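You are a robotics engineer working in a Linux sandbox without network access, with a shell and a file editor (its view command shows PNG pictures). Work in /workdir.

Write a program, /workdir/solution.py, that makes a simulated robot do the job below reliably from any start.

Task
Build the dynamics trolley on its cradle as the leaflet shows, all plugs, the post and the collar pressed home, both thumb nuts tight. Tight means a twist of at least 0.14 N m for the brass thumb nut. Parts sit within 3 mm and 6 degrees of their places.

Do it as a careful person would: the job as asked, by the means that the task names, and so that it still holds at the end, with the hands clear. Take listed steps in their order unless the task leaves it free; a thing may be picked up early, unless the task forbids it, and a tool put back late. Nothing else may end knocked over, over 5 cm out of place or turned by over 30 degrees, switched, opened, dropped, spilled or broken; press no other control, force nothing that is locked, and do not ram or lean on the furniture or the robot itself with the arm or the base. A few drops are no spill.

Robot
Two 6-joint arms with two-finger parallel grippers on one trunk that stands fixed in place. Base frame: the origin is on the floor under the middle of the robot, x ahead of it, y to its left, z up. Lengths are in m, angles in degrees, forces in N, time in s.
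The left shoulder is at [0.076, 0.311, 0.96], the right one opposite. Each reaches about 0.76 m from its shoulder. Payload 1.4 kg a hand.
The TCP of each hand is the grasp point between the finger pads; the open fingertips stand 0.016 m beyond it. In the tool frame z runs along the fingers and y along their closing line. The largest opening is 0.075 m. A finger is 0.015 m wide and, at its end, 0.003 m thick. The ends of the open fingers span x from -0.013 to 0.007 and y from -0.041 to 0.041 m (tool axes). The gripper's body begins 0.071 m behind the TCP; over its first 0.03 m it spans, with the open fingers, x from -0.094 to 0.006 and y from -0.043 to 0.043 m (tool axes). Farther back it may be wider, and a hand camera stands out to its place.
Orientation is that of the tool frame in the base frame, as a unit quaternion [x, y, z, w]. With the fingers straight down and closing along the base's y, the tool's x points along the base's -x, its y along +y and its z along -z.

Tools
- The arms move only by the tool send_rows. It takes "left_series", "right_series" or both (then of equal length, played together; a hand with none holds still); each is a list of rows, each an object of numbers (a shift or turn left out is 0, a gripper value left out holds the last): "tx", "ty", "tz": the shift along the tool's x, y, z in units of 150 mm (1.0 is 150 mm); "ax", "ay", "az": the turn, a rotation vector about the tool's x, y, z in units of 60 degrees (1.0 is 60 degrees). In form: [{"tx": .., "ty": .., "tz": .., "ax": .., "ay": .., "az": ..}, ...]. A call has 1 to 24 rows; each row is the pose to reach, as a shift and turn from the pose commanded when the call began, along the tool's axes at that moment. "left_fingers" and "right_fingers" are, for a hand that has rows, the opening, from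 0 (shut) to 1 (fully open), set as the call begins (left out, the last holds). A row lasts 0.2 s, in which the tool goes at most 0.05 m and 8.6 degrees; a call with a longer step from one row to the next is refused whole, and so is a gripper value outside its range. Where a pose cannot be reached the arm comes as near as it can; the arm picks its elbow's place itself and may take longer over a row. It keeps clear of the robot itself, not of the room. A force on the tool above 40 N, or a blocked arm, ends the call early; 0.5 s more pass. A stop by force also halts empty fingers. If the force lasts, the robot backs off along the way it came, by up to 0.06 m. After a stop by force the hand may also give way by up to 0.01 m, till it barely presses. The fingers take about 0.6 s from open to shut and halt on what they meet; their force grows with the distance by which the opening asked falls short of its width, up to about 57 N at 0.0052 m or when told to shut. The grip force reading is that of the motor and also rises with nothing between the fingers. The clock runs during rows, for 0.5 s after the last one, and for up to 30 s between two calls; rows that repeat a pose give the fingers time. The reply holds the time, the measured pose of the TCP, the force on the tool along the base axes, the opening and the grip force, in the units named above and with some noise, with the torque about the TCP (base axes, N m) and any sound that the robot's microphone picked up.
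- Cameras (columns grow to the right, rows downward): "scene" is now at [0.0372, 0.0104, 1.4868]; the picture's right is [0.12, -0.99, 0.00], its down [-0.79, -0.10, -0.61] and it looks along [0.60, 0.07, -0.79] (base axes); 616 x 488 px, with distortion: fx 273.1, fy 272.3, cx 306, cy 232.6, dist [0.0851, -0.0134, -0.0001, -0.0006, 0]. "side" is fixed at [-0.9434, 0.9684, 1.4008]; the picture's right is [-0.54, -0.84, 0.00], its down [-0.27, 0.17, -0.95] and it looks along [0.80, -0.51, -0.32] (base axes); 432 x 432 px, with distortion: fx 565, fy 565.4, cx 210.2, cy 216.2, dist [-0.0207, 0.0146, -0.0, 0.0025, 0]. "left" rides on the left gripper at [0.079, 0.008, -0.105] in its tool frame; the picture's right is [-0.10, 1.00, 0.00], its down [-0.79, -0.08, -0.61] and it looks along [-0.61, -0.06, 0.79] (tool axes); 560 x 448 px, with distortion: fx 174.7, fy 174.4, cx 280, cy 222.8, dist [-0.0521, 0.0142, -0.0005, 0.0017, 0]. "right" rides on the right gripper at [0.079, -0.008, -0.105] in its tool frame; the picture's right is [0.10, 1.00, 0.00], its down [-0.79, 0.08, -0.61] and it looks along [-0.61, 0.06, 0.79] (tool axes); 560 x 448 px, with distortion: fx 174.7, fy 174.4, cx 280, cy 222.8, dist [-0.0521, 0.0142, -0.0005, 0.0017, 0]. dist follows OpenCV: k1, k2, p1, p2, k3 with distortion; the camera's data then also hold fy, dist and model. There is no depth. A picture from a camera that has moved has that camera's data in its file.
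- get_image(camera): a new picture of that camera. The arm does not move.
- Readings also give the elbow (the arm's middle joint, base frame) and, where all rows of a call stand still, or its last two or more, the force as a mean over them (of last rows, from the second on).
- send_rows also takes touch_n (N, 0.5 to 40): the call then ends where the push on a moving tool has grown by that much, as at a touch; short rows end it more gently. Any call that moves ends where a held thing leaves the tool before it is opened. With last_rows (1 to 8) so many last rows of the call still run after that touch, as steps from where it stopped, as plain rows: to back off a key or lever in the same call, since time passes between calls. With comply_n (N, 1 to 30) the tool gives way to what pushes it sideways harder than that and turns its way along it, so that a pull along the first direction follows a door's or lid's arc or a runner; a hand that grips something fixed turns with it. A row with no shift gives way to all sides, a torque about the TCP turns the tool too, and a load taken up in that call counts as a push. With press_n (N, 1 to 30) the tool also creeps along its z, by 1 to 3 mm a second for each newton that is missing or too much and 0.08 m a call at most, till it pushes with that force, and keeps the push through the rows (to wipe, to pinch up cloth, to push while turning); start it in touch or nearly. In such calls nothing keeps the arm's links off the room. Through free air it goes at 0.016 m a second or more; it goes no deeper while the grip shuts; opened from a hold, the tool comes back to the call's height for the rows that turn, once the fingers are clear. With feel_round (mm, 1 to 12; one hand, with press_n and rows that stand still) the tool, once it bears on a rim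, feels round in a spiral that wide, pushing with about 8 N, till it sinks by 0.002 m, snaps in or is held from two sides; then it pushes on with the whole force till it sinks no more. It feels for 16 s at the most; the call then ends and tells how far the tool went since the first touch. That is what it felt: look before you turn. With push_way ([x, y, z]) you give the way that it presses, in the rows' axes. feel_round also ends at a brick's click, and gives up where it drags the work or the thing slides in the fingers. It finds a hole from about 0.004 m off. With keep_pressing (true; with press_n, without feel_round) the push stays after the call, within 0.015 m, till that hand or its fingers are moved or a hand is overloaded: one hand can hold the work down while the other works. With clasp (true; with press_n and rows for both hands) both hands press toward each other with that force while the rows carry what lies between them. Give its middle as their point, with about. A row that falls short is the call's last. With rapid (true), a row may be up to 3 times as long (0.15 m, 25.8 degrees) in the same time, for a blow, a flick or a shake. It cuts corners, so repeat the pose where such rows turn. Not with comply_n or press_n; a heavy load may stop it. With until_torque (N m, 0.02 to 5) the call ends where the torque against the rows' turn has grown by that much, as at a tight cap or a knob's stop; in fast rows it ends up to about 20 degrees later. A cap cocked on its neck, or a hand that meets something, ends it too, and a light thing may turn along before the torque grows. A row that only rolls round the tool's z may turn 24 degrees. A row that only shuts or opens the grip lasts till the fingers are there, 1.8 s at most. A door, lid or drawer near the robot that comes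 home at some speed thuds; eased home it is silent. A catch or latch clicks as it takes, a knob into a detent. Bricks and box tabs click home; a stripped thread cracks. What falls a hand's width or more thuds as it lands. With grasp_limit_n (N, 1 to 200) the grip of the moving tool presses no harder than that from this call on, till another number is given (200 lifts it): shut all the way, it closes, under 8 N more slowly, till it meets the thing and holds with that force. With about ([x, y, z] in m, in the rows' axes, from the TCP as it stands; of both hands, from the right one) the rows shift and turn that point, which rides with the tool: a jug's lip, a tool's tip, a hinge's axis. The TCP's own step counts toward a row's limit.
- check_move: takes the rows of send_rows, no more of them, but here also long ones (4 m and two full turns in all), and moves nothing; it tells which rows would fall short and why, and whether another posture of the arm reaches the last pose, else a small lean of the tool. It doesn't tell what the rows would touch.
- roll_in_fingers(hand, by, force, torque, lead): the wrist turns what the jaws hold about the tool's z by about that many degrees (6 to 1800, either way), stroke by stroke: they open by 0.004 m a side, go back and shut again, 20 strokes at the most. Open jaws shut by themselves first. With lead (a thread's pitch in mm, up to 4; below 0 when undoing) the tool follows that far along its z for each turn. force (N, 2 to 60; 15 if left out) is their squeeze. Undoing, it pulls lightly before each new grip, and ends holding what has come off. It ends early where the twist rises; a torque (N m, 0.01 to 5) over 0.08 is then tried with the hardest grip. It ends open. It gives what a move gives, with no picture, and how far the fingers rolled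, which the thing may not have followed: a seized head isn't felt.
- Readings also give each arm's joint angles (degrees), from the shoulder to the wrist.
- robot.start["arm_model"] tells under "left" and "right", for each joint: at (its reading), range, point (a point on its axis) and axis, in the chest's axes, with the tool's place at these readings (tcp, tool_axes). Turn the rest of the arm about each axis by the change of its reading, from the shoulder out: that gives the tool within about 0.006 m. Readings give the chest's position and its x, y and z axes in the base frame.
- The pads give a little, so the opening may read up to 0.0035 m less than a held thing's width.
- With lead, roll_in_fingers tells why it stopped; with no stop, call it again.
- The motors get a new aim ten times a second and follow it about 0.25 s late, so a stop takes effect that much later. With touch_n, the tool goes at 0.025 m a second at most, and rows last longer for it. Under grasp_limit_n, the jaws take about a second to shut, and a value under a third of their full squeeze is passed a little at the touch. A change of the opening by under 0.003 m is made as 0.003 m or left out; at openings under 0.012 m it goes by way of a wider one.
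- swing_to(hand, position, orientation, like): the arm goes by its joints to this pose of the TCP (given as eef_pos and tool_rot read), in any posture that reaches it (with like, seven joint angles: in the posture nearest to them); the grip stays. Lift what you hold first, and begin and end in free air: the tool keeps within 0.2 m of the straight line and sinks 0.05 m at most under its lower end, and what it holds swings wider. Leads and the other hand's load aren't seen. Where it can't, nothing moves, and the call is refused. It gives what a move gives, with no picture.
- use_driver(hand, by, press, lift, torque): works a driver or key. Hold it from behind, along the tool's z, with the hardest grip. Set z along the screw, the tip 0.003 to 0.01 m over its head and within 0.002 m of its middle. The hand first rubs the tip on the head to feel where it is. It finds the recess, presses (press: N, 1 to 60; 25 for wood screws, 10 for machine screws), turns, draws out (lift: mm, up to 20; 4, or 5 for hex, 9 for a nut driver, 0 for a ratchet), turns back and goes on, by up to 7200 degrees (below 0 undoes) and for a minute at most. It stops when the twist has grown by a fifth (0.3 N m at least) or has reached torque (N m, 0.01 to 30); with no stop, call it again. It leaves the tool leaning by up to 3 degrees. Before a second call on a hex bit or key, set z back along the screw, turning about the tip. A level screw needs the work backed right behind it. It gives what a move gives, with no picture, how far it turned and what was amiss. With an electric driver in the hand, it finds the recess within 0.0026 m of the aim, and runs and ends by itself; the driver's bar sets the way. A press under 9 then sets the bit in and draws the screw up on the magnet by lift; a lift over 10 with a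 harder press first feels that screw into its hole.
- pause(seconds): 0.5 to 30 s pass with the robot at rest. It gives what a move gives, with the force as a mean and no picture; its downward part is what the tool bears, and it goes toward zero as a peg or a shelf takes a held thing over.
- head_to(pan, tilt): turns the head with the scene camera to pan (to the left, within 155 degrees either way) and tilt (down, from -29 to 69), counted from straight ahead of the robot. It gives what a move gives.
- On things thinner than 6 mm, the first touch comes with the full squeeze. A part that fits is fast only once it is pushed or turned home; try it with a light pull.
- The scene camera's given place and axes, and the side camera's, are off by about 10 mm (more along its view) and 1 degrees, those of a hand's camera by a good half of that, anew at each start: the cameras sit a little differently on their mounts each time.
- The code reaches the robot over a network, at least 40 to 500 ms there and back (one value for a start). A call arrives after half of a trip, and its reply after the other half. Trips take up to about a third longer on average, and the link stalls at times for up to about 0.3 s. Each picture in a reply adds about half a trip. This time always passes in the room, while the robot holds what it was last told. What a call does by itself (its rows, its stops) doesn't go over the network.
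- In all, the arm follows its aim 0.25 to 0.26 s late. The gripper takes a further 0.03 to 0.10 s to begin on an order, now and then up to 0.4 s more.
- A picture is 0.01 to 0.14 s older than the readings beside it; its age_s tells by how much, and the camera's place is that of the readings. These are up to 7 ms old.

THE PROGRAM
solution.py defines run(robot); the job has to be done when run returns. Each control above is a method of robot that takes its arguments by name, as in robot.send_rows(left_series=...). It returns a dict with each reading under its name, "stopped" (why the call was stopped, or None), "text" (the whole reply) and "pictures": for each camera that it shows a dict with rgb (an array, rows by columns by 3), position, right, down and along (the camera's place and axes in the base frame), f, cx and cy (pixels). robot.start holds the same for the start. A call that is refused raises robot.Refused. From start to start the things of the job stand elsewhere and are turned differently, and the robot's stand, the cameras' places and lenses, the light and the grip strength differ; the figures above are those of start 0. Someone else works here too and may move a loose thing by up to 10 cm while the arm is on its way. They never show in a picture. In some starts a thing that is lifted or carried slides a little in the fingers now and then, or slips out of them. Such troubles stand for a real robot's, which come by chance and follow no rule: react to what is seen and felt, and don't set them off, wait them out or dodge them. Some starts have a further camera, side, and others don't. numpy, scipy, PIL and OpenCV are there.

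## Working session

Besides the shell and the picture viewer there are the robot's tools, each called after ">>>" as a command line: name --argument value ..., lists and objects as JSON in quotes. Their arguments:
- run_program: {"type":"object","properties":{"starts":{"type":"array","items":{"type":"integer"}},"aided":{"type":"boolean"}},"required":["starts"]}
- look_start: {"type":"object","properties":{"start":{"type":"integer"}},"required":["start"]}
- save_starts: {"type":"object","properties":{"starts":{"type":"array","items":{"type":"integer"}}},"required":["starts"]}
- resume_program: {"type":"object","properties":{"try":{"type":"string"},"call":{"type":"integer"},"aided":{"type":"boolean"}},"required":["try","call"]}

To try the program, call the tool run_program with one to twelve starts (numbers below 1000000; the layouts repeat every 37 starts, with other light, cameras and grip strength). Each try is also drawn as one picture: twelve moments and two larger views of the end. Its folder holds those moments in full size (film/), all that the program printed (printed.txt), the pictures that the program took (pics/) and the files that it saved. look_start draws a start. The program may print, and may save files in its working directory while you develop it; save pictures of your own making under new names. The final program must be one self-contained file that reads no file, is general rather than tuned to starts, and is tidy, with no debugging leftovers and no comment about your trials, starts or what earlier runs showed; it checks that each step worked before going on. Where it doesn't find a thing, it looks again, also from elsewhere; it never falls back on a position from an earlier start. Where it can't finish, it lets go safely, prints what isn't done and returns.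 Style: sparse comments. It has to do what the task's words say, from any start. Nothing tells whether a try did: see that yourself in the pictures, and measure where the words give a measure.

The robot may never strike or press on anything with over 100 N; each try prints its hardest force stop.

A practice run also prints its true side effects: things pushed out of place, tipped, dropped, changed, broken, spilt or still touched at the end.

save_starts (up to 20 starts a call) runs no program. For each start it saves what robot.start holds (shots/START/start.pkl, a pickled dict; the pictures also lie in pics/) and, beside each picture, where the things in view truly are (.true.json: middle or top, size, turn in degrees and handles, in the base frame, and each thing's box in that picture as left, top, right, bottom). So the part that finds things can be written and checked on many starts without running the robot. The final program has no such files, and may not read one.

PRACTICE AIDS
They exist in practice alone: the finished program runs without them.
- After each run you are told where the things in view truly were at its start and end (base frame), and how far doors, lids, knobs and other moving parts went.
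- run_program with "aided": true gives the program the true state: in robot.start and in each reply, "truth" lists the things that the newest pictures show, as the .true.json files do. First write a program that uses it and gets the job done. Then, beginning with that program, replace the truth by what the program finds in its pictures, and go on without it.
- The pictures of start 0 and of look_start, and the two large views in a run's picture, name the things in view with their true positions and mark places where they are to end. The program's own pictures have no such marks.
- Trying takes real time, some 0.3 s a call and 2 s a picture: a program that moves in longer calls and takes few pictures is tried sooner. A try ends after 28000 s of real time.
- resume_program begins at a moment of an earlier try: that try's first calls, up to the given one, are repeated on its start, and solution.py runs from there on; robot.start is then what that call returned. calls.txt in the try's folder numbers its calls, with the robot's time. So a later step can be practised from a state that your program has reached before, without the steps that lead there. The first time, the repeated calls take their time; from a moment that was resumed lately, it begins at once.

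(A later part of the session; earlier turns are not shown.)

```bash
cd /workdir && cat src/h_find.py
```

```text
class Finder(Cell):
    """Finds the cradle, the boards and the parts."""

    HEAD_POSES = ((0, 52), (20, 48), (-20, 48), (0, 62))

    def __init__(self, robot):
        super().__init__(robot)
        self.kinds, self.parts, self.boards = make_kinds(), [], []
        self.cradle = self.add('cradle', cradle_shape(), self.table, np.eye(4))
        self.chassis = self.add('chassis', chassis_shape(), self.cradle, np.eye(4), (0.6, 0.6, 0.2), (0.1, 0.1, 0.5))
        for extras, places in BOARDS:
            board = self.add('board', Shape(BOARD, *extras), self.table, np.eye(4))
            board.place = None
            self.boards.append(board)
            for name, place in places:
                kind = self.kinds[name]
                part = self.add(name, kind.shape, board, place, (0.6, 0.6, 0.3), (0.4, 0.4, 0.5))
                part.kind, part.turned, part.tries = kind, 0, 0
                part.seated = part.snapped = part.forced = part.stuck = False
                self.parts.append(part)
        self.knob = self.add('stand', self.kinds['stand'].shape, self.boards[1], at(0, -25, 22))
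        self.knob.kind = self.kinds['stand']

    def add(self, name, shape, parent, local, shift=0, degrees=0):
        body = Body(self.belief, name, shape, parent, local, np.zeros(6))
        body.loosen(spread(shift, degrees))
        body.found = True
        self.things.append(body)
        return body

    def family(self, body):
        return [body] + [member for child in self.things if child.parent is body for member in self.family(child)]

    def park(self):
        for hand in self.hands:
            if np.abs(hand.q - hand.home).max() > 0.1:
                self.travel(hand, hand.home)

    def overview(self, pan, tilt):
        self.call(self.robot.head_to, pan=pan, tilt=tilt)
        picture = self.take_picture(None)
        self.head.put(None, picture.stated, np.zeros(6))
        self.head.loosen(spread((8, 8, 15), 1.0), picture.stated)
        return picture

    def top_view(self, picture, camera, height):
        """Points in a level plane over the table, and their tones as under a neutral light."""
        grid = np.stack(np.meshgrid(np.arange(170, 900, 3.0), np.arange(-800, 800, 3.0), TABLE + height, indexing='ij'), -1)[:, :, 0]
        local = apply(inv(camera.pose), grid)
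        uv = picture.project(local)
        tones, seen = lookup(picture.tones(0.7), uv), picture.inside(uv) & (local[..., 2] > 0)
        middle = seen & (np.abs(grid[..., 0] - 520) < 220) & (np.abs(grid[..., 1]) < 650)
        tones = tones - np.median(tones[middle], 0) + tone(1.07 * np.array(GREY))
        return grid, np.where(seen[..., None], tones, 9)

    @staticmethod
    def spots(grid, likeness, size, count):
        """The middles of the best patches of about that size."""
        score = cv2.GaussianBlur(likeness.astype(np.float32), (0, 0), size / 10)
        for _ in range(count):
            k = np.unravel_index(score.argmax(), score.shape)
            if score[k] > 0.08:
                yield grid[k]
            score[norm(grid - grid[k]) < size] = 0

    def guess(self, picture, camera, body, poses, reach, blur):
        """Tries the body at each pose with level shifts within reach; returns the best scores and shifted poses."""
        bodies, scores, shifted = self.bodies(), np.zeros(len(poses)), list(poses)
        wanted = [bodies.index(b) for b in self.family(body)]
        for n, pose in enumerate(poses):
            body.local = inv(body.parent.pose) @ pose
            outline = Outline(picture, camera.pose, [(b.shape, b.pose) for b in bodies], wanted, 2.0)
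            if len(outline.uv) >= 10:
                pick = self.belief.random.permutation(len(outline.uv))[:160]
                slope = outline.slope[pick, :, :2]
                line = np.linspace(-reach, reach, min(int(reach * np.median(norm(slope)) / blur) * 2 + 3, 31))
                shifts = np.array(list(itertools.product(line, line)))
                uv = outline.uv[pick] + np.einsum('nij,kj->kni', slope, shifts)
                score = (outline.match(uv, blur, 1.2 * blur + 0.5, pick) - 0.15).sum(1) / np.sqrt(len(pick))
                scores[n], shifted[n] = score.max(), at(*shifts[score.argmax()]) @ pose
        body.local = inv(body.parent.pose) @ shifted[scores.argmax()]
        return scores, shifted

    def viewpoints(self, hand, point, distance, aside=-0.3):
        """Tool poses from which the hand's camera sees the point clear of the fingers, the sight lines, and their lengths."""
        heading = np.degrees(np.arctan2(*(point - hand.chain.points[0])[1::-1]))
        yaws = np.array([at(*point) @ turn(EZ, heading + a) for a in range(-100, 101, 20)])
        pitches = np.array([turn(EY, 180 - a) for a in range(-15, 106, 15)])
        rolls = np.array([turn(EZ, a) for a in range(-120, 121, 30)])
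        backs = np.array([at(*-hand.mount[:3, 3] - k * distance * unit(np.array([aside, 0, 1]))) for k in (1, 1.2, 1.45, 1.75, 2.1)])
        tools = (yaws[:, None, None, None] @ pitches[:, None, None] @ rolls[:, None] @ backs).reshape(-1, 4, 4)
        tools = tools[hand.room(tools) > 8]
        if len(tools):
            tools = tools[self.gaps(tools, hand_points(hand.name, hand.opening, False), 25) >= 25]
        sights = point - (tools @ hand.mount)[:, :3, 3]
        return tools, unit(sights), norm(sights)

    def view(self, hand, point, distance, choice=0):
        """Takes the camera to a viewpoint; each choice looks from another side."""
        tools, sights, lengths = self.viewpoints(hand, point, distance)
        costs = 50 * (lengths / distance + sights[:, 2]) + 0.15 * np.degrees(np.abs(hand.joints(tools) - hand.home)[:, 3:]).sum(1)
        for _ in range(choice if len(tools) else 0):
            costs += 100 * (sights @ sights[costs.argmin()] > 0.83)
        for T in tools[np.argsort(costs)]:
            if self.clearance(hand, [hand.joints(T)], 20)[0] >= 20:
                self.travel(hand, T)
                return True
        return False

    def nearest_hands(self, point):
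        return sorted(self.hands, key=lambda hand: norm(hand.chain.points[0] - point))

    def on_table(self):
        return [b for root in [self.cradle] + self.boards + self.parts if root.parent is self.table and root.found for b in self.family(root)]

    def surroundings(self, part):
        root = part
        while root.parent in self.things:
            root = root.parent
        if root is part and part.parent not in self.hands:
            return [b for b in self.on_table() if b is not part and norm(b.pose[:3, 3] - part.pose[:3, 3]) < 300]
        return [b for b in self.family(root) if b is not part]

    def showing(self, part, eyes):
        """How well a part's edges match the last pictures of some hands."""
        bodies, total, count = self.bodies(), 0, 0
        for eye in eyes:
            outline = Outline(eye.picture, eye.camera.pose, [(b.shape, b.pose) for b in bodies], [bodies.index(part)])
            if len(outline.uv):
                share = min(len(outline.uv), 60)
                total, count = total + share * outline.match().mean(), count + share
        return total / (count + 5)

    def locate(self, part, eyes, guesses, frame=None, trust=1):
        """Fits a part to those pictures from one guess after another, till it shows well.

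        A guess is a place and its doubt; trust is put in the first one."""
        before, best = self.belief.save(), (-np.inf, None, None)
        for n, (local, doubt) in enumerate(guesses):
            for order in itertools.permutations(eyes) if n else [eyes]:
                self.belief.restore(before)
                part.local = local
                part.loosen(doubt, frame)
                for eye in order:
                    self.belief.fit(eye.picture, eye.camera, self.bodies(), [part])
                score, jump = self.showing(part, eyes), norm((part.local - local)[:3] @ np.r_[part.shape.centre, 1])
                merit = score - 0.01 * jump - 0.03 * max(jump - 9, 0)
                merit -= 0.16 * trust / len(eyes) + 0.15 * (n > 2) if n else 0.01 * jump
                if merit > best[0]:
                    best = merit, score, self.belief.save()
            if best[0] > (0.63 if n < 2 else 0.2) and (n or trust):
                break
        self.belief.restore(best[2])
        return best[1]

    def find_fixtures(self):
        fixtures = [(self.cradle, BLUE, 45, 150)] + [(board, WOOD, 22, 260) for board in self.boards]
        for pan, tilt in self.HEAD_POSES:
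            picture = self.overview(pan, tilt)
            for body, *_ in fixtures:
                body.local = at(z=-2000)
            for body, colour, height, size in fixtures:
                grid, tones = self.top_view(picture, self.head, height)
                spots = self.spots(grid, likeness(tones, colour), size, 3)
                poses = [at(x, y, TABLE) @ turn(EZ, yaw) for x, y, _ in spots for yaw in range(-138, -40, 6)]
                self.guess(picture, self.head, body, poses, 36, 1.6)
                body.put(self.table, body.local, spread((25, 25, 0.2), (0.05, 0.05, 4)))
            scores = self.belief.see(picture, self.head, self.bodies(), self.on_table())
            if all(scores.get(body, 0) > 0.45 for body, *_ in fixtures):
                self.table.shape, self.room.shape = room_shapes(*self.cradle.pose[:2, 3])
                return scores
        raise Trouble('the cradle and the boards were not found')

    def look_over(self, hand, fixture):
        for choice in range(3):
            self.view(hand, fixture.middle, 270, choice)
            scores = self.look(hand, *self.family(fixture))
            if scores.get(fixture, 0) > 0.45:
                return scores
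        raise Trouble(f'the {hand.name} camera does not show the {fixture.name}')

    def survey(self):
        for hand in self.hands:
            self.swing(hand, hand.q)
        for hand in self.hands:
            self.travel(hand, hand.home)
        seen = self.find_fixtures()
        for hand, board in zip(self.hands, sorted(self.boards, key=lambda b: -b.pose[1, 3])):
            for fixture in (board, self.cradle):
                seen.update((body, max(score, seen.get(body, 0))) for body, score in self.look_over(hand, fixture).items())
            self.travel(hand, hand.home)
        for part in self.parts:
            if seen.get(part, 0) < 0.25:
                self.lose(part)
        for board in self.boards:
            board.place = inv(self.cradle.pose) @ board.pose

    def lose(self, part, near=None):
        """Takes a part out of the known scene; near is where to look for it first."""
        if part.found:
            part.near = part.pose[:3, 3] if near is None else near
        part.put(self.table, at(z=-2000), np.zeros(6))
        part.found = False

    def strange(self, picture, camera, colour):
        """Where on the table a small patch of a colour shows that nothing known explains."""
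        grid, tones = self.top_view(picture, camera, 18)
        eye = camera.pose[:3, 3]
        colours = cast(eye, unit(grid - eye).reshape(-1, 3), [(b.shape, b.pose) for b in self.bodies()])[2].reshape(grid.shape)
        known = tone(cv2.GaussianBlur(np.abs(colours).astype(np.float32), (0, 0), 1))
        way = tone(np.array(colour)) - known
        share = np.clip(((tones - known) * way).sum(-1) / ((way ** 2).sum(-1) + 0.03), 0, 1.3)
        like = np.minimum(share, 1) * np.exp(-0.5 * (norm(tones - known - share[..., None] * way) / 0.2) ** 2)
        over_table = self.table.shape.distance(apply(inv(self.table.pose), grid), 30) < 19
        like = (like * (colours[..., 0] >= 0) * over_table).astype(np.float32)
        return grid, np.maximum(like - cv2.medianBlur((like * 255).astype(np.uint8), 25) / 255, 0)

    def floors(self, spot):
        """The places on the table, or on what stands there, over which the head would see a small thing at that spot."""
        sight = self.head.pose[:3, 3] - spot
        line = spot + np.arange(0, 96, 4.0)[:, None] * sight / sight[2]
        columns = line[:, None] - np.arange(0, 22.0)[:, None] * EZ
        solid = self.gaps(np.eye(4), columns[:, :, None], 1) < 0.5
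        found = [np.r_[spot[:2], self.table.pose[2, 3]]] if not solid[0, :15].any() else []
        for column, hits in zip(columns, solid):
            floor = column[hits.argmax()]
            if hits.argmax() > 4 and all(abs(floor[2] - other[2]) > 5 for other in found):
                found.append(floor)
        return np.array(found[:5] or [np.r_[spot[:2], TABLE + height] for height in (0, 22)])

    def inspect(self, part, spot):
        """Looks at a spot from two sides to see if and how the part lies there."""
        hand, floors, kind = self.nearest_hands(spot)[0], self.floors(spot), part.kind
        poses = [at(*floor) @ turn(EZ, yaw) @ rest for floor in floors for rest in resting_poses(kind)
                 for yaw in range(0, 10 if kind.round and abs(rest[2, 2]) > 0.9 else 360, 10)]
        total, views = 0, []
        for choice in range(2):
            self.lose(part)
            if not self.view(hand, apply(poses[0], kind.shape.centre) if choice else floors.mean(0) + 10 * EZ, 170, choice):
                return False
            self.look(hand, *self.on_table())
            views.append((hand.picture, hand.camera.pose))
            scores, poses = self.guess(hand.picture, hand.camera, part, poses, 5 if choice else 22, 1.0 if choice else 1.6)
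            order = np.argsort(-(total + scores))[:50]
            total, poses = (total + scores)[order], [poses[k] for k in order]
        part.put(self.table, inv(self.table.pose) @ poses[0], spread((2, 2, 0.8), (1.5, 1.5, 5)))
        part.found = self.belief.see(hand.picture, hand.camera, self.bodies(), [part]).get(part, 0) > max(kind.shows + 0.2, 0.3)
        if part.found:
            self.mind_pins(part, views)
        else:
            self.lose(part)
        return part.found

    def mind_pins(self, part, views):
        """A loose plug's block looks the same several ways round. Its shiny pins and eye, which show as faint streaks, tell which."""
        if part.name not in ('keeper', 'tow eye', 'buffer') or part.pose[2, 2] > 0.97:
            return
        shape, turns = part.shape, [np.eye(4), turn(EX, 180)]
        wires = [(middle + z * EZ, EZ) for middle in shape.centres[-4::2] for z in range(-4, 2)]
        if part.name == 'tow eye':
            wires += [(shape.centres[1] + 6 * R[:3, 0], R[:3, 1]) for R in (turn(EZ, a) for a in range(80, 281, 20))]
            turns = [T @ turn(EY, a) for T in turns for a in range(0, 360, 90)]
        places, ways = np.array(wires).swapaxes(0, 1)

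        def evidence(local):
            pose, total = part.parent.pose @ local, 0
            if apply(pose, shape.corners)[:, 2].min() < apply(part.pose, shape.corners)[:, 2].min() - 2:
                return -np.inf
            points, scene = apply(pose, places), [(shape, pose)] + [(b.shape, b.pose) for b in self.things if b is not part]
            for picture, camera in views:
                sights = unit(points - camera[:3, 3])
                body, solid, _ = cast(camera[:3, 3], sights, scene)
                lines = points[:, None] + unit(np.cross(sights, ways @ pose[:3, :3].T))[:, None] * np.arange(-5, 6)[:, None]
                tones = lookup(picture.tones(0.5), picture.project(apply(inv(camera), lines)))[..., 0]
                streaks = np.abs(tones - np.linspace(tones[:, 0], tones[:, -1], 11, axis=1))[:, 2:-2].max(1)
                clear = (body == 0) & (solid > 0) & (np.abs(tones[:, 0] - tones[:, -1]) < 0.3)
                total += (np.minimum(streaks, 0.35) - 0.11) @ clear
            return total

        best = max((part.local @ at(*shape.centres[0]) @ T @ at(*-shape.centres[0]) for T in turns), key=evidence)
        if angle(best, part.local) > 45:
            part.put(part.parent, best, spread((1, 1, 0.6), (1.5, 1.5, 2)))

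    def search(self, part):
        self.lose(part)
        tried = []
        for pan, tilt in self.HEAD_POSES:
            self.park()
            picture = self.overview(pan, tilt)
            self.belief.see(picture, self.head, self.bodies(), self.on_table())
            grid, like = self.strange(picture, self.head, part.kind.colour)
            like *= 0.5 + 0.5 * np.exp(-(norm((grid - part.near)[..., :2]) / 200) ** 4)
            for spot in self.spots(grid, like, 30, 3):
                if all(norm(spot - other) > 15 for other in tried):
                    tried.append(spot)
                    if self.inspect(part, spot):
                        return self.nearest_hands(spot)[0]
        raise Trouble(f'the {part.name} was not found')

    def refind(self, part):
        """Looks from two sides whether a part is about where it should be, and searches for it if not; returns the hand that looked."""
        if part.found:
            part.loosen(spread((3, 3, 2), 5))
            point = part.middle
            hand, scores, views = self.nearest_hands(point)[0], [], []
            for choice in range(2):
                if self.view(hand, point, 170, choice):
                    scores.append(self.look(hand, *self.surroundings(part), part).get(part, 0))
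                    views.append((hand.picture, hand.camera.pose))
            if scores and max(scores) > part.kind.shows + 0.2 and np.mean(scores) > part.kind.shows + 0.08:
                self.mind_pins(part, views)
                return hand
        return self.search(part)


def resting_poses(kind):
    """The ways in which a part can lie on a level surface, with its middle over the origin."""
    hard = [s for s in kind.shape.solids if s.hard]
    middle = np.average([s.corners.mean(0) for s in hard], 0, [s.hull.volume for s in hard])
    planes = Solid(np.vstack([s.corners for s in hard]), None).planes
    heights = -(planes[:, :3] @ middle + planes[:, 3])
    poses, downs = [], []
    for k in np.argsort(heights):
        down = planes[k, :3]
        stable = (planes[:, :3] @ (middle + heights[k] * down) + planes[:, 3]).max() < 0.01
        if stable and all((kind.same[:, :3, :3] @ other @ down).max() < 0.97 for other in downs):
            downs.append(down)
            T = np.eye(4)
            side = unit(np.cross(down, (0.36, 0.48, 0.8)))
            T[:3, :3] = side, np.cross(side, down), -down
            poses.append(at(z=heights[k]) @ T @ at(*-middle))
    return poses
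```

```bash
cd /workdir && cat src/j_build.py | head -330
```

```text
class Handler(Planner):
    """Picks parts up, passes them on and lays them down."""

    def holder(self, part):
        return part.parent if part.parent in self.hands else None

    def grip_on(self, part):
        hand = part.parent
        return Grip(hand, inv(part.local), hand.width)

    def way_out(self, hand, tool, width):
        """An opening, and the direction in which the open fingers get clear most freely."""
        options, back = [], -tool[:3, 2]
        inward = unit((hand.chain.points[0] - tool[:3, 3]) * (1, 1, 0))
        for play, way in itertools.product((PLAY, PLAY + 4, PLAY + 10), unit(np.array([EZ, EZ + back, back, back + 0.6 * inward]))):
            opening = min(max(width + play, 13), 75)
            tools = np.array([at(*way * d) @ tool for d in range(0, 46, 5)])
            gaps = self.gaps(tools, hand_points(hand.name, opening), 7)
            options.append((gaps.min() + 0.5 * gaps.mean() + 0.3 * min(hand.room(tools).min(), 8), opening, way))
        return max(options, key=lambda option: option[0])[1:]

    def let_go(self, hand):
        hand.held = None
        opening, way = self.way_out(hand, hand.pose, max(hand.width, hand.opening - PLAY))
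        self.relax(hand, opening)
        self.slide(hand, at(*way * 40) @ hand.pose, 8)

    def back_off(self, hand, part):
        """Leaves a part to the other hand."""
        hand.held = None
        self.relax(hand, max(hand.width + PLAY, hand.opening, 13))
        self.slide(hand, hand.pose @ at(z=-35 - stand_off(part, Grip(hand, inv(part.pose) @ hand.pose, 0))), 8)

    def shut(self, hand, part, width, squeeze):
        self.relax(hand, 0, grasp_limit_n=squeeze)
        hand.width, hand.emptied = width, False
        for _ in range(3):
            if hand.opening > width + 1:
                self.relax(hand)
        if not self.grips_something(hand) or hand.opening > width + 2:
            raise Trouble(f'the {hand.name} fingers missed the {part.name}')

    @staticmethod
    def grips_something(hand):
        return hand.opening > hand.width - 4.5 and not (hand.emptied and hand.opening < 3)

    def advance(self, part, grip, way, distance):
        """Lines the open fingers up with a part, and goes along the way to that distance from the grip."""
        hand, tool, slack = grip.hand, part.pose @ grip.pose, 2.5 if distance else 1.2
        near = at(*way * ((hand.pose - tool)[:3, 3] @ way)) @ tool
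        self.settle(hand, near, apply(near, (0, 0, 12)), spread((slack, slack, 2 * slack), 1.25 * slack), 3)
        self.slide(hand, at(*way * distance) @ tool, 6, free=False)

    def close_on(self, part, grip, way):
        hand, tool = grip.hand, part.pose @ grip.pose
        self.advance(part, grip, way, 0)
        for slack in (spread((0.9, 0.9, 0.8), 1.5), spread(2.2, 3.5)):
            if self.settle(hand, tool, apply(tool, (0, 0, 12)), slack, 4) * slack[0] > 2.2:
                self.relax(hand)
            if np.abs((tool - hand.pose) @ (0, 0, 12, 1)).max() < 3.4 and angle(tool, hand.pose) < 6:
                break
        else:
            raise Trouble(f'the {hand.name} fingers do not get to the {part.name}')
        self.shut(hand, part, grip.width, 200)
        hand.held = part

    def approach(self, part, grip):
        """Brings the open fingers close to a part that stands still and makes sure that it is there; returns their way out."""
        hand, tool = grip.hand, part.pose @ grip.pose
        opening, way = self.way_out(hand, tool, grip.width)
        near = min(stand_off(part, grip, way @ tool[:3, :3]), 38)
        self.travel(hand, at(*way * (near + 25)) @ tool, opening)
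        if self.look(hand, *self.surroundings(part), part).get(part, 0) < part.kind.shows:
            raise Trouble(f'the {part.name} is not where it was')
        self.advance(part, grip, way, near)
        self.look(hand, *self.surroundings(part), part)
        return way

    def grasp(self, part, grip):
        self.close_on(part, grip, self.approach(part, grip))
        part.loosen(spread((0.4, 0.4, 0.1), (0.3, 0.3, 1)))
        self.look(grip.hand, *self.surroundings(part), part)
        part.attach(grip.hand)
        part.loosen(spread(0.25, 0.7))
        self.draw_out(part)
        self.slide(grip.hand, at(z=32) @ grip.hand.pose, 6, free=False)
        part.loosen(spread((0.5, 0.1, 0.5), (0.3, 1.5, 0.3)), grip.hand.pose)

    def draw_out(self, part):
        """Lifts a plug that was pressed in vain by a little. If it holds back or the trolley comes along, it is set down again."""
        hand, start, seat = self.holder(part), self.holder(part).pose, part.carrier.pose @ part.place
        if not part.forced or norm((part.pose - seat)[:3, 3]) > 25:
            return
        self.slide(hand, at(z=part.travel + 6) @ start, 4, free=False)
        saved = self.belief.save()
        self.chassis.loosen(spread((2, 2, 5), (3, 3, 1)))
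        self.look(hand, *self.family(self.cradle))
        dragged = (part.carrier.pose @ part.place - seat)[2, 3] > 4
        self.belief.restore(saved)
        part.forced = part.stuck = dragged or (hand.pose - start)[2, 3] < 0.5 * (part.travel + 6)
        if part.stuck:
            self.slide(hand, start, 4, free=False)
            self.chassis.loosen(spread((1.5, 1.5, 1), (0.7, 0.7, 1)))
            raise Trouble(f'the {part.name} is stuck')

    def shift_board(self, way, whim):
        """Slides the emptied board over the table by the stand in its middle."""
        knob, board = self.knob, self.knob.parent
        hand, (poses, widths, costs, *_) = self.nearest_hands(knob.middle)[0], knob.kind.grips
        stand = Stand(self, hand, knob, knob.pose, poses, widths, 24, 1)
        stand.costs[hand.room(at(*way) @ stand.tools) < 8] = np.inf
        chosen = stand.choice(costs + whim * self.belief.random.random(len(costs)), 1)
        if not chosen:
            raise Trouble('no hand can shift the board')
        grip = Grip(hand, inv(knob.pose) @ stand.best(chosen[0])[1], widths[chosen[0]])
        self.close_on(knob, grip, self.approach(knob, grip))
        start, lead = hand.pose, 0
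        try:
            for _ in range(4):
                self.slide(hand, at(*way + lead) @ start, 6, free=False)
                short = (way - (hand.pose - start)[:3, 3]) * (1, 1, 0)
                if norm(short) < 8:
                    break
                lead = np.clip(lead + short, -40, 40)
            self.relax(hand)
        finally:
            moved = (hand.pose - start)[:3, 3] * (1, 1, 0)
            board.put(self.table, at(*moved) @ board.local, spread((6, 6, 0.2), (0.05, 0.05, 5)))
        self.let_go(hand)
        self.look_over(hand, board)

    def draw_near(self, card, whim):
        """Draws the card's board closer if the arms are too short to take the card by its faces."""
        poses, widths, *_ = card.kind.grips
        middle, inward = card.parent.pose[:3, 3], -card.parent.pose[:3, 1]
        pulls = [pull for pull in range(20, 140, 10) if (middle + pull * inward)[0] > max(self.table.shape.low[0, 0] + 45, 355)]

        def room(pull):
            stands = [Stand(self, hand, card, at(*pull * inward) @ card.pose, poses, widths, 32, 1) for hand in self.hands]
            return max(stand.room[stand.costs < np.inf].max(initial=0) for stand in stands)

        if pulls and room(0) < 22:
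            self.shift_board(next((pull for pull in pulls if room(pull - 8) > 28), pulls[-1]) * inward, whim)

    def put_back(self, attempt=0):
        """Returns the board to where it stood, if it has been drawn closer."""
        board = self.knob.parent

        def way():
            return (self.cradle.pose @ board.place - board.pose)[:3, 3] * (1, 1, 0)

        if board.place is None:
            return
        if norm(way()) > 15:
            self.shift_board(way(), 0.5 * attempt)
        if norm(way()) > 22:
            raise Trouble('the board is not back in its place')

    def study(self, eyes, part, *others, trust=1):
        """Looks at a held part and at other things, and follows the part if it has slid in the fingers."""
        hand = self.holder(part)
        if not self.grips_something(hand):
            raise Trouble(f'the {part.name} slipped out')
        for eye in eyes:
            self.look(eye, *(body for body in others if body is not eye))
        swings = (0.4, 0.5, 0.7) if part.kind.pressed else (0.4, 1.5, 4)
        guesses = [(part.local, spread((shift, 0.1, shift), (0.2, swing, 0.2))) for shift, swing in zip((0.15, 2, 5), swings)]
        if part.kind.shows > 0:
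            guesses += [(at(z=10) @ turn(EY, a) @ at(z=-10) @ part.local, spread((4, 0.1, 4), (0.2, 10, 0.2))) for a in (-20, 20, -45, 45)]
        if self.locate(part, eyes, guesses, hand.pose, trust) < 0.15 and len(eyes) > 1 and hand.opening < 3:
            hand.emptied = True
            raise Trouble(f'the {part.name} does not show in the fingers')

    @staticmethod
    def widest(part, grip):
        """How far the fingers may open to take a part from the other hand."""
        openings = np.clip(grip.width + PLAY + np.array([9, 6, 3, 0]), 13, 75)
        tools = part.pose @ grip.pose @ np.array([[at(z=-z)] for z in range(0, 41, 8)])
        points = apply(tools, hand_points(grip.hand.name, openings))
        gaps = np.min([body.shape.distance(apply(inv(body.pose), points), 4) for body in (part, part.parent)], (0, 1, 3))
        return openings[np.argmax(gaps > gaps[-1] - 0.2)]

    def hand_over(self, part, grip):
        giver, taker = self.holder(part), grip.hand
        pose = self.meeting(part, self.grip_on(part), grip)
        if pose is None:
            raise Trouble(f'the hands cannot meet at the {part.name}')
        near, opening = stand_off(part, grip), self.widest(part, grip)
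        waiting = grip.pose @ at(z=-25 - near)
        self.travel(giver, pose @ inv(part.local))
        if self.route(taker, taker.joints(pose @ waiting)) is None:
            self.travel(taker, pose @ waiting, opening)
            self.travel(giver, pose @ inv(part.local), shoo=False)
        self.travel(taker, part.pose @ waiting, opening, shoo=False)
        self.study([giver, taker], part, *self.on_table(), *self.hands)
        if self.hands_gap(self.grip_on(part), grip) < 1:
            raise Trouble(f'the {part.name} has slid in the fingers')
        self.advance(part, grip, -taker.pose[:3, 2], near)
        self.study([giver, taker], part, *self.on_table(), *self.hands)
        self.close_on(part, grip, -taker.pose[:3, 2])
        part.loosen(spread(0.3, 1))
        self.look(giver, part)
        self.look(taker, part)
        part.attach(taker)
        self.back_off(giver, part)
        part.loosen(spread(0.3, 1))
        self.study([taker, giver], part)

    def set_down(self, part):
        """Lays a held part on a free spot of the table."""
        hand, kind = self.holder(part), part.kind
        near = self.table.shape.low[0, 0] + 70
        spots = np.array([(near + x, y, TABLE) for x in range(0, 150, 20) for y in range(-240, 241, 30)], float)
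        free = self.gaps(np.eye(4), spots[:, None] + 12 * EZ, 150, [self.table]) - kind.shape.radius
        spots = spots[np.argsort(-np.minimum(free, 40) - 0.03 * hand.side * spots[:, 1])[:8]]
        rests = [rest @ same for rest in resting_poses(kind) for same in kind.same]
        hanging = turn(EY, 180) @ part.local
        rests.append(at(*-apply(hanging, kind.shape.centre) * (1, 1, 0)) @ hanging)
        points, options = np.vstack([self.load_points(hand), hand_points(hand.name, hand.opening + PLAY)]), []
        for rest in rests:
            tool = rest @ inv(part.local)
            tool = at(z=0.5 - apply(tool, points)[:, 2].min()) @ tool
            drop = apply(tool @ part.local, kind.shape.corners)[:, 2].min()
            tools = np.array([at(*spot) @ turn(EZ, yaw) @ tool for spot in spots for yaw in range(0, 360, 20)])
            room = np.minimum(hand.room(tools), hand.room(at(z=40) @ tools))
            rolls = kind.round and abs(rest[2, 2]) < 0.5
            costs = 0.3 * drop + tool[2, 2] + 3 * (rest is rests[-1]) + 2 * rolls - 0.03 * np.minimum(room, 25)
            options += [(cost, T) for cost, T in zip(costs[room > 6], tools[room > 6])]
        for _, tool in sorted(options, key=lambda option: option[0])[:300]:
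            if self.gaps(tool, points, 12, [self.table]) >= 12:
                self.travel(hand, at(z=35) @ tool)
                self.slide(hand, tool, 5, free=False)
                part.attach(self.table)
                return self.let_go(hand)
        raise Trouble(f'there is no room to lay the {part.name} down')


class Fitter(Handler):
    """Sets held parts into their seats."""

    # In N: down, aside and outward.
    PUSHES = ((11, 0, 0), (15, 0, 0), (15, 3, 0), (15, -3, 0), (19, 0, 0), (19, 4, 0), (19, -4, 0), (19, 0, 4), (19, 0, -4),
              (22, 0, 0), (22, 4, 0), (22, -4, 0), (25, 0, 0), (28, 0, 0))

    def watch(self, hand, part, tool, around):
        """Takes the free hand's camera to where it sees a part, held with that tool pose, from another side; returns that hand."""
        other, point = self.other(hand), apply(tool @ part.local, part.shape.centre)
        self.send(other, [other.aim], 13)
        tools, sights, lengths = self.viewpoints(other, point, 130, 0.03)
        own = unit(point - (tool @ hand.mount)[:3, 3])
        merits = norm(np.cross(sights, own)) * norm(sights[:, :2]) ** 0.5 / lengths
        if part.kind.thin:
            merits *= (sights @ tool[:3, 1]) ** 2
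        points = apply(tools, np.vstack([hand_points(other.name, other.opening, False), (-44, 0, -150), (-44, 0, -200)]))
        merits *= (other.side * (points[..., 1] - point[1])).min(1) > -45
        for q in (hand.q, hand.joints(tool)):
            merits *= hand.shape.distance(apply(inv(hand.pose_at(q)), points), 25).min(1) >= 25
            merits *= norm(points[:, :, None] - hand.spheres(q)[8:]).min((1, 2)) > 70
        bodies, found = self.bodies(), []
        wanted = [bodies.index(b) for b in around + [part]]
        for k in np.argsort(-merits)[:min(np.count_nonzero(merits), 300)]:
            q = other.joints(tools[k])
            if (all(norm(sights[k] - sights[j]) > 0.15 for _, j in found)
                    and all(self.arms_gap(other, q, p, 22) >= 22 for p in (hand.q, hand.joints(tool)))
                    and self.clearance(other, [q], 20)[0] >= 20):
                scene = [(b.shape, tools[k] if b is other else b.pose) for b in bodies]
                outline = Outline(other.picture, tools[k] @ other.camera.local, scene, wanted)
                mine = outline.body == wanted[-1]
                near = ~mine & (norm(outline.points - point) < 60)
                found.append((merits[k] * np.sqrt(mine.sum() * near.sum()) * lengths[k] ** 0.5, k))
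                if len(found) == 10:
                    break
        for _, k in sorted(found, reverse=True):
            path = self.route(other, other.joints(tools[k]), 0)
            if path:
                self.follow(other, path)
                return [other]
        return []

    def examine(self, card):
        """Shows the card's face to the other hand's camera, since it may have swung between the pads."""
        hand = self.holder(card)
        spot = at(max(self.cradle.pose[0, 3] - 150, 330), 40 * hand.side, 950)
        tools = np.array([spot @ turn(EY, 180 - pitch) for pitch in range(0, 61, 15)])
        tool = tools[hand.room(tools).argmax()]
        self.travel(hand, tool)
        eyes = [hand] + self.watch(hand, card, tool, [hand])
        for eye in eyes:
            self.look(eye, *self.on_table(), self.other(eye))
        before, fits = self.belief.save(), []
        for swing in range(-75, 76, 15):
            self.belief.restore(before)
            guess = at(z=10) @ turn(EY, swing) @ at(z=-10) @ card.local, spread((3, 0.1, 3), (0.2, 7, 0.2))
            fits.append((self.locate(card, eyes, [guess], hand.pose) - 0.001 * abs(swing), self.belief.save()))
        self.belief.restore(max(fits, key=lambda fit: fit[0])[1])
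        self.study(eyes, card)

    def offset(self, part):
        """The part's shift off its seat along the world's axes, and its angle to it."""
        seats = part.carrier.pose @ part.place @ part.kind.same
        seat = seats[np.argmax((seats[:, :3, :3] * part.pose[:3, :3]).sum((1, 2)))]
        turned = rotvec(seat[:3, :3].T @ part.pose[:3, :3])
        return part.pose[:3, 3] - seat[:3, 3], np.degrees(norm(turned[:2] if part.kind.round else turned))

    def height(self, part):
        return self.offset(part)[0][2]

    def lengthwise(self, part):
        return abs(self.offset(part)[0] @ part.carrier.pose[:3, 0])

    def is_started(self, part):
        shift, degrees = self.offset(part)
        return norm(shift[:2]) < 5 and degrees < 20 and shift[2] < part.travel - 2.3

    def is_home(self, part):
        shift, degrees = self.offset(part)
        if part.kind.thin and self.lengthwise(part) > 2.3:
            return False
        return norm(shift[:2]) < 4 and degrees < 6 and shift[2] < (1.5 if part.kind.pressed else 3)

    def release(self, part):
        hand = self.holder(part)
        part.attach(part.carrier)
        self.let_go(hand)

    def insert(self, part):
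        """Carries a held part to its seat and works it in; returns the hands that have it in view."""
        hand, grip = self.holder(part), self.grip_on(part)
        stand = Stand(self, hand, part, part.carrier.pose @ part.place, grip.pose[None], np.array([grip.width]), part.travel + 10, 1, True)
        cost, tool = stand.best(0)
```

```bash
cd /workdir && cat src/j_build.py | tail -n +331
```

```text
        if cost == np.inf:
            raise Trouble(f'the {part.name} cannot be set in with this grip')
        part.place = inv(part.carrier.pose) @ tool @ part.local
        self.travel(hand, at(z=part.travel + 17) @ tool)
        eyes = [hand] + self.watch(hand, part, tool, self.family(part.carrier))
        self.study(eyes, part, *self.family(self.cradle))
        for _ in (self.tip_in if part.kind.corner.any() else self.peck)(part, eyes):
            if self.has_entered(part):
                if part.kind.pressed:
                    return self.press_home(part)
                if self.lower_home(part):
                    if part.kind.thin:
                        self.centre(part, eyes)
                    return eyes
            self.lift_off(part)
        raise Trouble(f'the {part.name} does not go in')

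    def feelers(self, part, way=(0, 0)):
        """Joint moves that take a held part 1 mm up, to the side and along, each of which can be made while it rests on something."""
        J, joints = self.holder(part).jacobian((part.carrier.pose @ part.place)[:3, 3]), np.eye(6)
        up = joints[1] / J[2, 1]
        options = [(joints[j] - up * J[2, j]) * sign for j in (2, 3) for sign in BOTH]
        along = max((move for move in options if J[:2] @ move @ way >= 0),
                    key=lambda move: norm(J[:2] @ move) / (abs(move[1]) * (1 if move[1] * up[1] < 0 else 4) + 0.1))
        moves = np.array([up, joints[0] / norm(J[:2, 0]), along / norm(J[:2] @ along)])
        return moves, moves[1:] @ J[:2].T

    def sink(self, part, height):
        """Brings a held part to a height with the shoulder alone, which does not go astray at a touch."""
        hand = self.holder(part)
        change = self.feelers(part)[0][0] * (height - self.height(part))
        self.follow(hand, [hand.q + change / 2, hand.q + change], free=False)

    def lift_off(self, part):
        hand = self.holder(part)
        if self.height(part) < part.travel - 7:
            self.slide(hand, at(z=part.travel - self.height(part)) @ hand.pose, 4, free=False)
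        self.sink(part, part.travel + 7 + 4 * part.kind.corner.any())
        part.loosen(spread((0.2, 0.05, 0.2), (0.1, 0.5, 0.1)), hand.pose)

    def hovering(self, part, askew):
        """The tool's pose from which the shoulder alone lowers a part to its seat, or askew to it."""
        hand, up = self.holder(part), self.feelers(part)[0][0]
        touching = at(z=part.travel) @ part.carrier.pose @ part.place @ askew @ inv(part.local)
        return hand.pose_at(hand.nearest(touching) + (6 + 2 * part.kind.corner.any()) * up)

    def line_up(self, part, eyes, trust, askew=np.eye(4)):
        self.slide(self.holder(part), self.hovering(part, askew), 5, free=False)
        self.study(eyes, part, *self.family(self.cradle), trust=trust)

    def lower(self, part, askew=np.eye(4)):
        hand, tool = self.holder(part), self.hovering(part, askew)
        if norm((tool - hand.pose)[:3, 3]) > 4:
            self.slide(hand, tool, 5, free=False)
        self.settle(hand, tool, (tool @ part.local)[:3, 3], spread((0.55, 0.55, 1.8), 1.0), 6)
        self.sink(part, part.travel - 4.5)

    def peck(self, part, eyes):
        """Lowers a part at one place after another, the likeliest first, sweeps it sideways there and yields."""
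        hand = self.holder(part)
        outward = unit((part.pose[:3, 3] - hand.chain.points[0]) * (1, 1, 0))
        axes = np.array([outward, np.cross(EZ, outward)])
        places = np.stack(np.mgrid[-9:9.1:0.25, -9:9.1:0.25], -1)
        # The part may have slid along the pads unseen.
        closing = axes @ unit(hand.pose[:3, 1] * (1, 1, 0))
        part.tries += 1
        odds = fresh = bell(norm(places) / min(0.7 + 0.8 * part.tries, 3.5)) + 0.06 * bell(places @ closing / 1.3) * bell(norm(places) / 4.5)

        def swept(place):
            radial, sideways = np.moveaxis(places - place, -1, 0)
            return 0.8 * bell(radial / part.kind.play) * bell((sideways / 3) ** 3)

        seen = part.local
        for k in range(12):
            if k % 4 == 0:
                self.line_up(part, eyes, k == 0)
                odds, seen = fresh if norm((part.local - seen)[:3, 3]) > 2 else odds, part.local
            best = places.reshape(-1, 2)[cv2.filter2D(odds, -1, swept(0), borderType=cv2.BORDER_CONSTANT).argmax()]
            part.local = at(*-best @ axes @ hand.pose[:3, :3]) @ seen
            self.lower(part)
            odds = odds * (1 - swept(best + (outward @ self.offset(part)[0], 0)))
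            self.sweep(part)
            yield
            part.local = seen

    def has_dropped(self, part):
        return self.height(part) < part.travel - (5 if part.kind.pressed else 3.5)

    def sweep(self, part, span=5.5):
        """Bears lightly on a part and draws it to both sides with the first joint alone, till it drops or is held."""
        hand, (moves, ways) = self.holder(part), self.feelers(part)
        bearing = self.push_aim(hand, -0.8 * EZ, part.pose[:3, 3])

        def draw_to(lead):
            aim = bearing + (lead - start) * moves[1]
            self.send(hand, [(hand.aim + aim) / 2, aim])
            return ways[0] @ self.offset(part)[0][:2]

        start = place = ways[0] @ self.offset(part)[0][:2]
        last = 0
        for way in BOTH:
            lead = place + 2.5 * way
            while span - way * place > 0.4 and abs(lead - place) < 14 and not self.has_dropped(part):
                lead += way * np.clip(span - way * place, 1.2, 2.5)
                place, last = draw_to(lead), way
        if last:
            draw_to(place - 6 * last)

    def square_up(self, block):
        """Takes in that a block lies flat against the pads."""
        side = block.local[:3, np.abs(block.local[1, :3]).argmax()]
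        tilt = np.cross(side * np.sign(side[1]), EY)
        A = twist_map(block.local) @ self.belief.between(block, block.parent)
        self.belief.learn(A[3::2], tilt[::2], np.radians([0.15, 0.15]))

    def tip_in(self, part, eyes):
        """Lowers a block with one corner low, draws it along till the walls stop that corner and yields, time after time."""
        seat, along = part.carrier.pose @ part.place, self.feelers(part)[1][1]
        ahead = np.copysign(1, along @ seat[:2, :2])
        for k, yaw in enumerate((0, 1.2, -1.2, 0, 2.4, -2.4, 3.6, -3.6)):
            askew = at(*-2.2 * ahead) @ turn(EZ, yaw) @ part.kind.rocked(*ahead)
            self.line_up(part, eyes, k < 2, askew)
            self.square_up(part)
            self.lower(part, askew)
            self.zigzag(part, along, 6.5 + k // 3)
            yield

    def zigzag(self, part, along, span, strokes=8):
        hand, (moves, ways) = self.holder(part), self.feelers(part, along)
        start, drag, lag = ways[1] @ self.offset(part)[0][:2], 3.0, 0.0
        for k in range(1, strokes + 1):
            if self.height(part) < part.travel - 4.5:
                break
            way = (-1) ** k
            goal = np.array([2.8 * way, start + span * k / strokes])
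            gap = goal - ways @ self.offset(part)[0][:2]
            change = np.array([-5, gap[0] + way * drag, max(gap[1] + lag, 0)]) @ moves
            self.send(hand, [hand.q + hand.bias + change + np.sign(change) * hand.friction(hand.q)] * 2)
            gap = goal - ways @ self.offset(part)[0][:2]
            drag, lag = np.clip(drag + 0.6 * way * gap[0], 0, 12), np.clip(lag + 0.6 * gap[1], -2, 8)

    def gauge(self, part):
        """The height of a held part over its seat, from a picture, since a load bends the arm beyond its readings.

        It is infinite if the part is beside the seat."""
        hand, saved = self.holder(part), self.belief.save()
        hand.loosen()
        self.look(hand, *self.family(self.cradle))
        shift = self.offset(part)[0]
        self.belief.restore(saved)
        aside = shift @ part.carrier.pose[:3, part.kind.thin:2]
        return shift[2] if norm(aside) < 4 + 2 * part.kind.corner.any() else np.inf

    def has_entered(self, part):
        if part.kind.pressed or self.height(part) > part.travel - 4.5:
            self.push(self.holder(part), -(6 if part.kind.pressed else 2.5) * EZ, part.pose[:3, 3])
        return self.height(part) < part.travel - 2 and self.gauge(part) < part.travel - 2.3

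    def slide_home(self, part):
        self.slide(self.holder(part), at(z=-1) @ part.carrier.pose @ part.place @ inv(part.local), 4, free=False)

    def lower_home(self, part):
        """Takes a loose part that has entered down to its seat; returns whether it got there."""
        hand = self.holder(part)
        for again in (False, True):
            self.slide_home(part)
            if again:
                self.sweep(part)
            self.push(hand, -3 * EZ, part.pose[:3, 3])
            if self.gauge(part) < part.kind.falls + 0.5:
                self.relax(hand)
                return True
        return False

    def centre(self, card, eyes):
        """Shifts the card along its slot till it stands in the middle."""
        hand = self.holder(card)
        for _ in range(5):
            self.study(eyes, card, *self.family(self.cradle))
            if self.lengthwise(card) < 1.2:
                break
            tool = at(z=3) @ card.carrier.pose @ card.place @ inv(card.local)
            self.slide(hand, tool, 4, free=False)
            self.settle(hand, tool, (tool @ card.local)[:3, 3], spread((0.6, 0.6, 2), 2), 3)

    def press_home(self, part):
        hand = self.holder(part)
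        other = self.other(hand)
        if self.height(part) > 7:
            self.slide_home(part)
        if np.abs(other.q - other.home).max() > 0.1:
            self.travel(other, other.home, shoo=False)
        # A block would swing in the fingers under a harder push, and is left to the fingertips.
        self.press(hand, part, part.pose[:3, 3], self.PUSHES if part.kind.round else self.PUSHES[:4])
        if not part.snapped:
            part.loosen(spread((0.7, 0.2, 1.5), (0.3, 2, 0.3)), hand.pose)
            self.study([hand], part, *self.family(self.cradle))
            if not self.is_started(part):
                self.draw_out(part)
                raise Trouble(f'the {part.name} has come out of its seat')
        return [hand]

    def press(self, hand, part, point, pushes):
        """Pushes down on a part, ever harder, till it snaps home. Rocking frees it if it is wedged."""
        outward = unit((point - hand.chain.points[0]) * (1, 1, 0))

        def is_borne(force):
            # The arm counts as blocked when its aim lies too deep; a push that leans outward needs less depth.
            aim = self.push_aim(hand, force, point)
            depth = unstep(inv(hand.chain.pose(hand.q)) @ hand.chain.pose(aim))
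            return norm(depth[:3]) < 215 and np.degrees(norm(depth[3:])) < 35 and hand.chain.room(aim, 19) > 1

        part.forced = True
        with contextlib.suppress(Trouble):
            for size, aside, out in pushes:
                forces = [(out + size * slant) * outward + aside * np.cross(EZ, outward) - size * EZ for slant in (0, 0.12, 0.25, -0.15)]
                force = next(filter(is_borne, forces), None)
                if force is None or part.snapped and size > 11 or norm(hand.force) > 35:
                    break
                self.push(hand, force, point)
        for size in (1.5, 0):
            self.push(hand, -size * EZ, point)

    def poke(self, part, choice):
        """Presses a part that stands in its seat home with the fingertips."""
        top = (part.carrier.pose @ part.place)[:3, 3] + part.kind.shape.high[:, 2].max() * EZ
        opening, options = part.kind.poke, []
        leans = np.array([turn(EZ, yaw) @ turn(EY, 180 - lean) for yaw in range(0, 360, 15) for lean in range(-60, 61, 10)])
        ends = apply(leans, TIPS)
        lowest = np.where(np.abs(ends[:, :1, 2] - ends[:, 1:, 2]) < 1, ends.mean(1), ends[np.arange(len(ends)), ends[..., 2].argmin(1)])
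        leans[:, :3, 3] = top - lowest
        for hand in self.hands:
            room = np.minimum(hand.room(leans), hand.room(at(z=30) @ leans))
            tools, room = leans[room > 0], room[room > 0]
            if len(tools):
                gaps = self.gaps(tools, hand_points(hand.name, opening), 5, [part])
                costs = 2 * tools[:, 2, 2] - 0.05 * np.minimum(room, 20) - 0.2 * gaps + 0.002 * norm(top - hand.chain.points[0])
                costs += 0.1 * np.abs(hand.joints(tools)[:, 5]) + 0.5 * choice * self.belief.random.random(len(costs))
                options += [(cost, hand, T) for cost, T in zip(costs[gaps > 1.5], tools[gaps > 1.5])]
        if not options:
            raise Trouble(f'no fingertip gets at the {part.name}')
        _, hand, tool = min(options, key=lambda option: option[0])
        self.travel(hand, at(z=self.height(part) + 30) @ tool, 25)
        self.look(hand, *self.family(self.cradle))
        top_now = apply(part.pose, part.kind.shape.high[:, 2].max() * EZ)
        if not part.kind.round:
            top_now[:2] += np.clip(top - top_now, -3, 3)[:2]
        tool, point = at(*top_now - top) @ tool, apply(inv(tool), top)
        up = np.eye(6)[1] / hand.jacobian(top_now)[2, 1]
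        ready = hand.pose_at(hand.nearest(tool) + 6 * up)
        self.slide(hand, ready, 6, opening=opening)
        self.settle(hand, ready, apply(ready, point), spread((0.8, 0.8, 2), 2.5), 4)
        self.follow(hand, [hand.q - 5 * up, hand.q - 10 * up], free=False)
        self.press(hand, part, apply(hand.pose, point), self.PUSHES)
        self.slide(hand, at(z=35) @ hand.pose, 8, free=False)
        self.relax(hand, 25)
        return hand

    def review(self, part, eyes):
        """Looks how a part has come to rest at its seat; returns how well it shows."""
        self.chassis.loosen(spread((0.3, 0.3, 0.05), (0.05, 0.05, 0.2)))
        for eye in eyes:
            self.look(eye, *self.surroundings(part))
        guesses = [(part.local, spread((0.7, 0.7, 1.5), 2)), (part.place, spread(0.5, 1)), (part.local, spread(4, 8))]
        return self.locate(part, eyes, guesses[:3 if part.kind.shows > 0 else 2])

    def confirm(self, part, eyes, by_sight):
        """Sees that a part which has been let go is home, and presses it again if it has not snapped.

        With by_sight, a push fit counts as home without a snap if it looks so."""
        stuck, part.stuck = part.stuck, False
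        score = 1 if part.snapped or not eyes else self.review(part, eyes)
        for choice in range(3):
            if stuck and not self.is_started(part):
                part.put(part.carrier, at(z=part.travel / 2) @ part.place, spread(1, 1))
            if part.kind.pressed and not part.snapped and self.is_started(part):
                hand = self.poke(part, choice)
                score = 1 if part.snapped else self.review(part, [hand])
        if part.kind.pressed:
            home = part.snapped or by_sight and self.is_home(part) and score > part.kind.shows
        elif part.kind.thin:
            home = self.is_home(part) and score > 0.3
        else:
            home = self.is_home(part) or score < 0.3
        if not home:
            raise Trouble(f'the {part.name} is not home')
        part.put(part.carrier, part.place, spread(0.4, 0.5))
        part.seated = True
```

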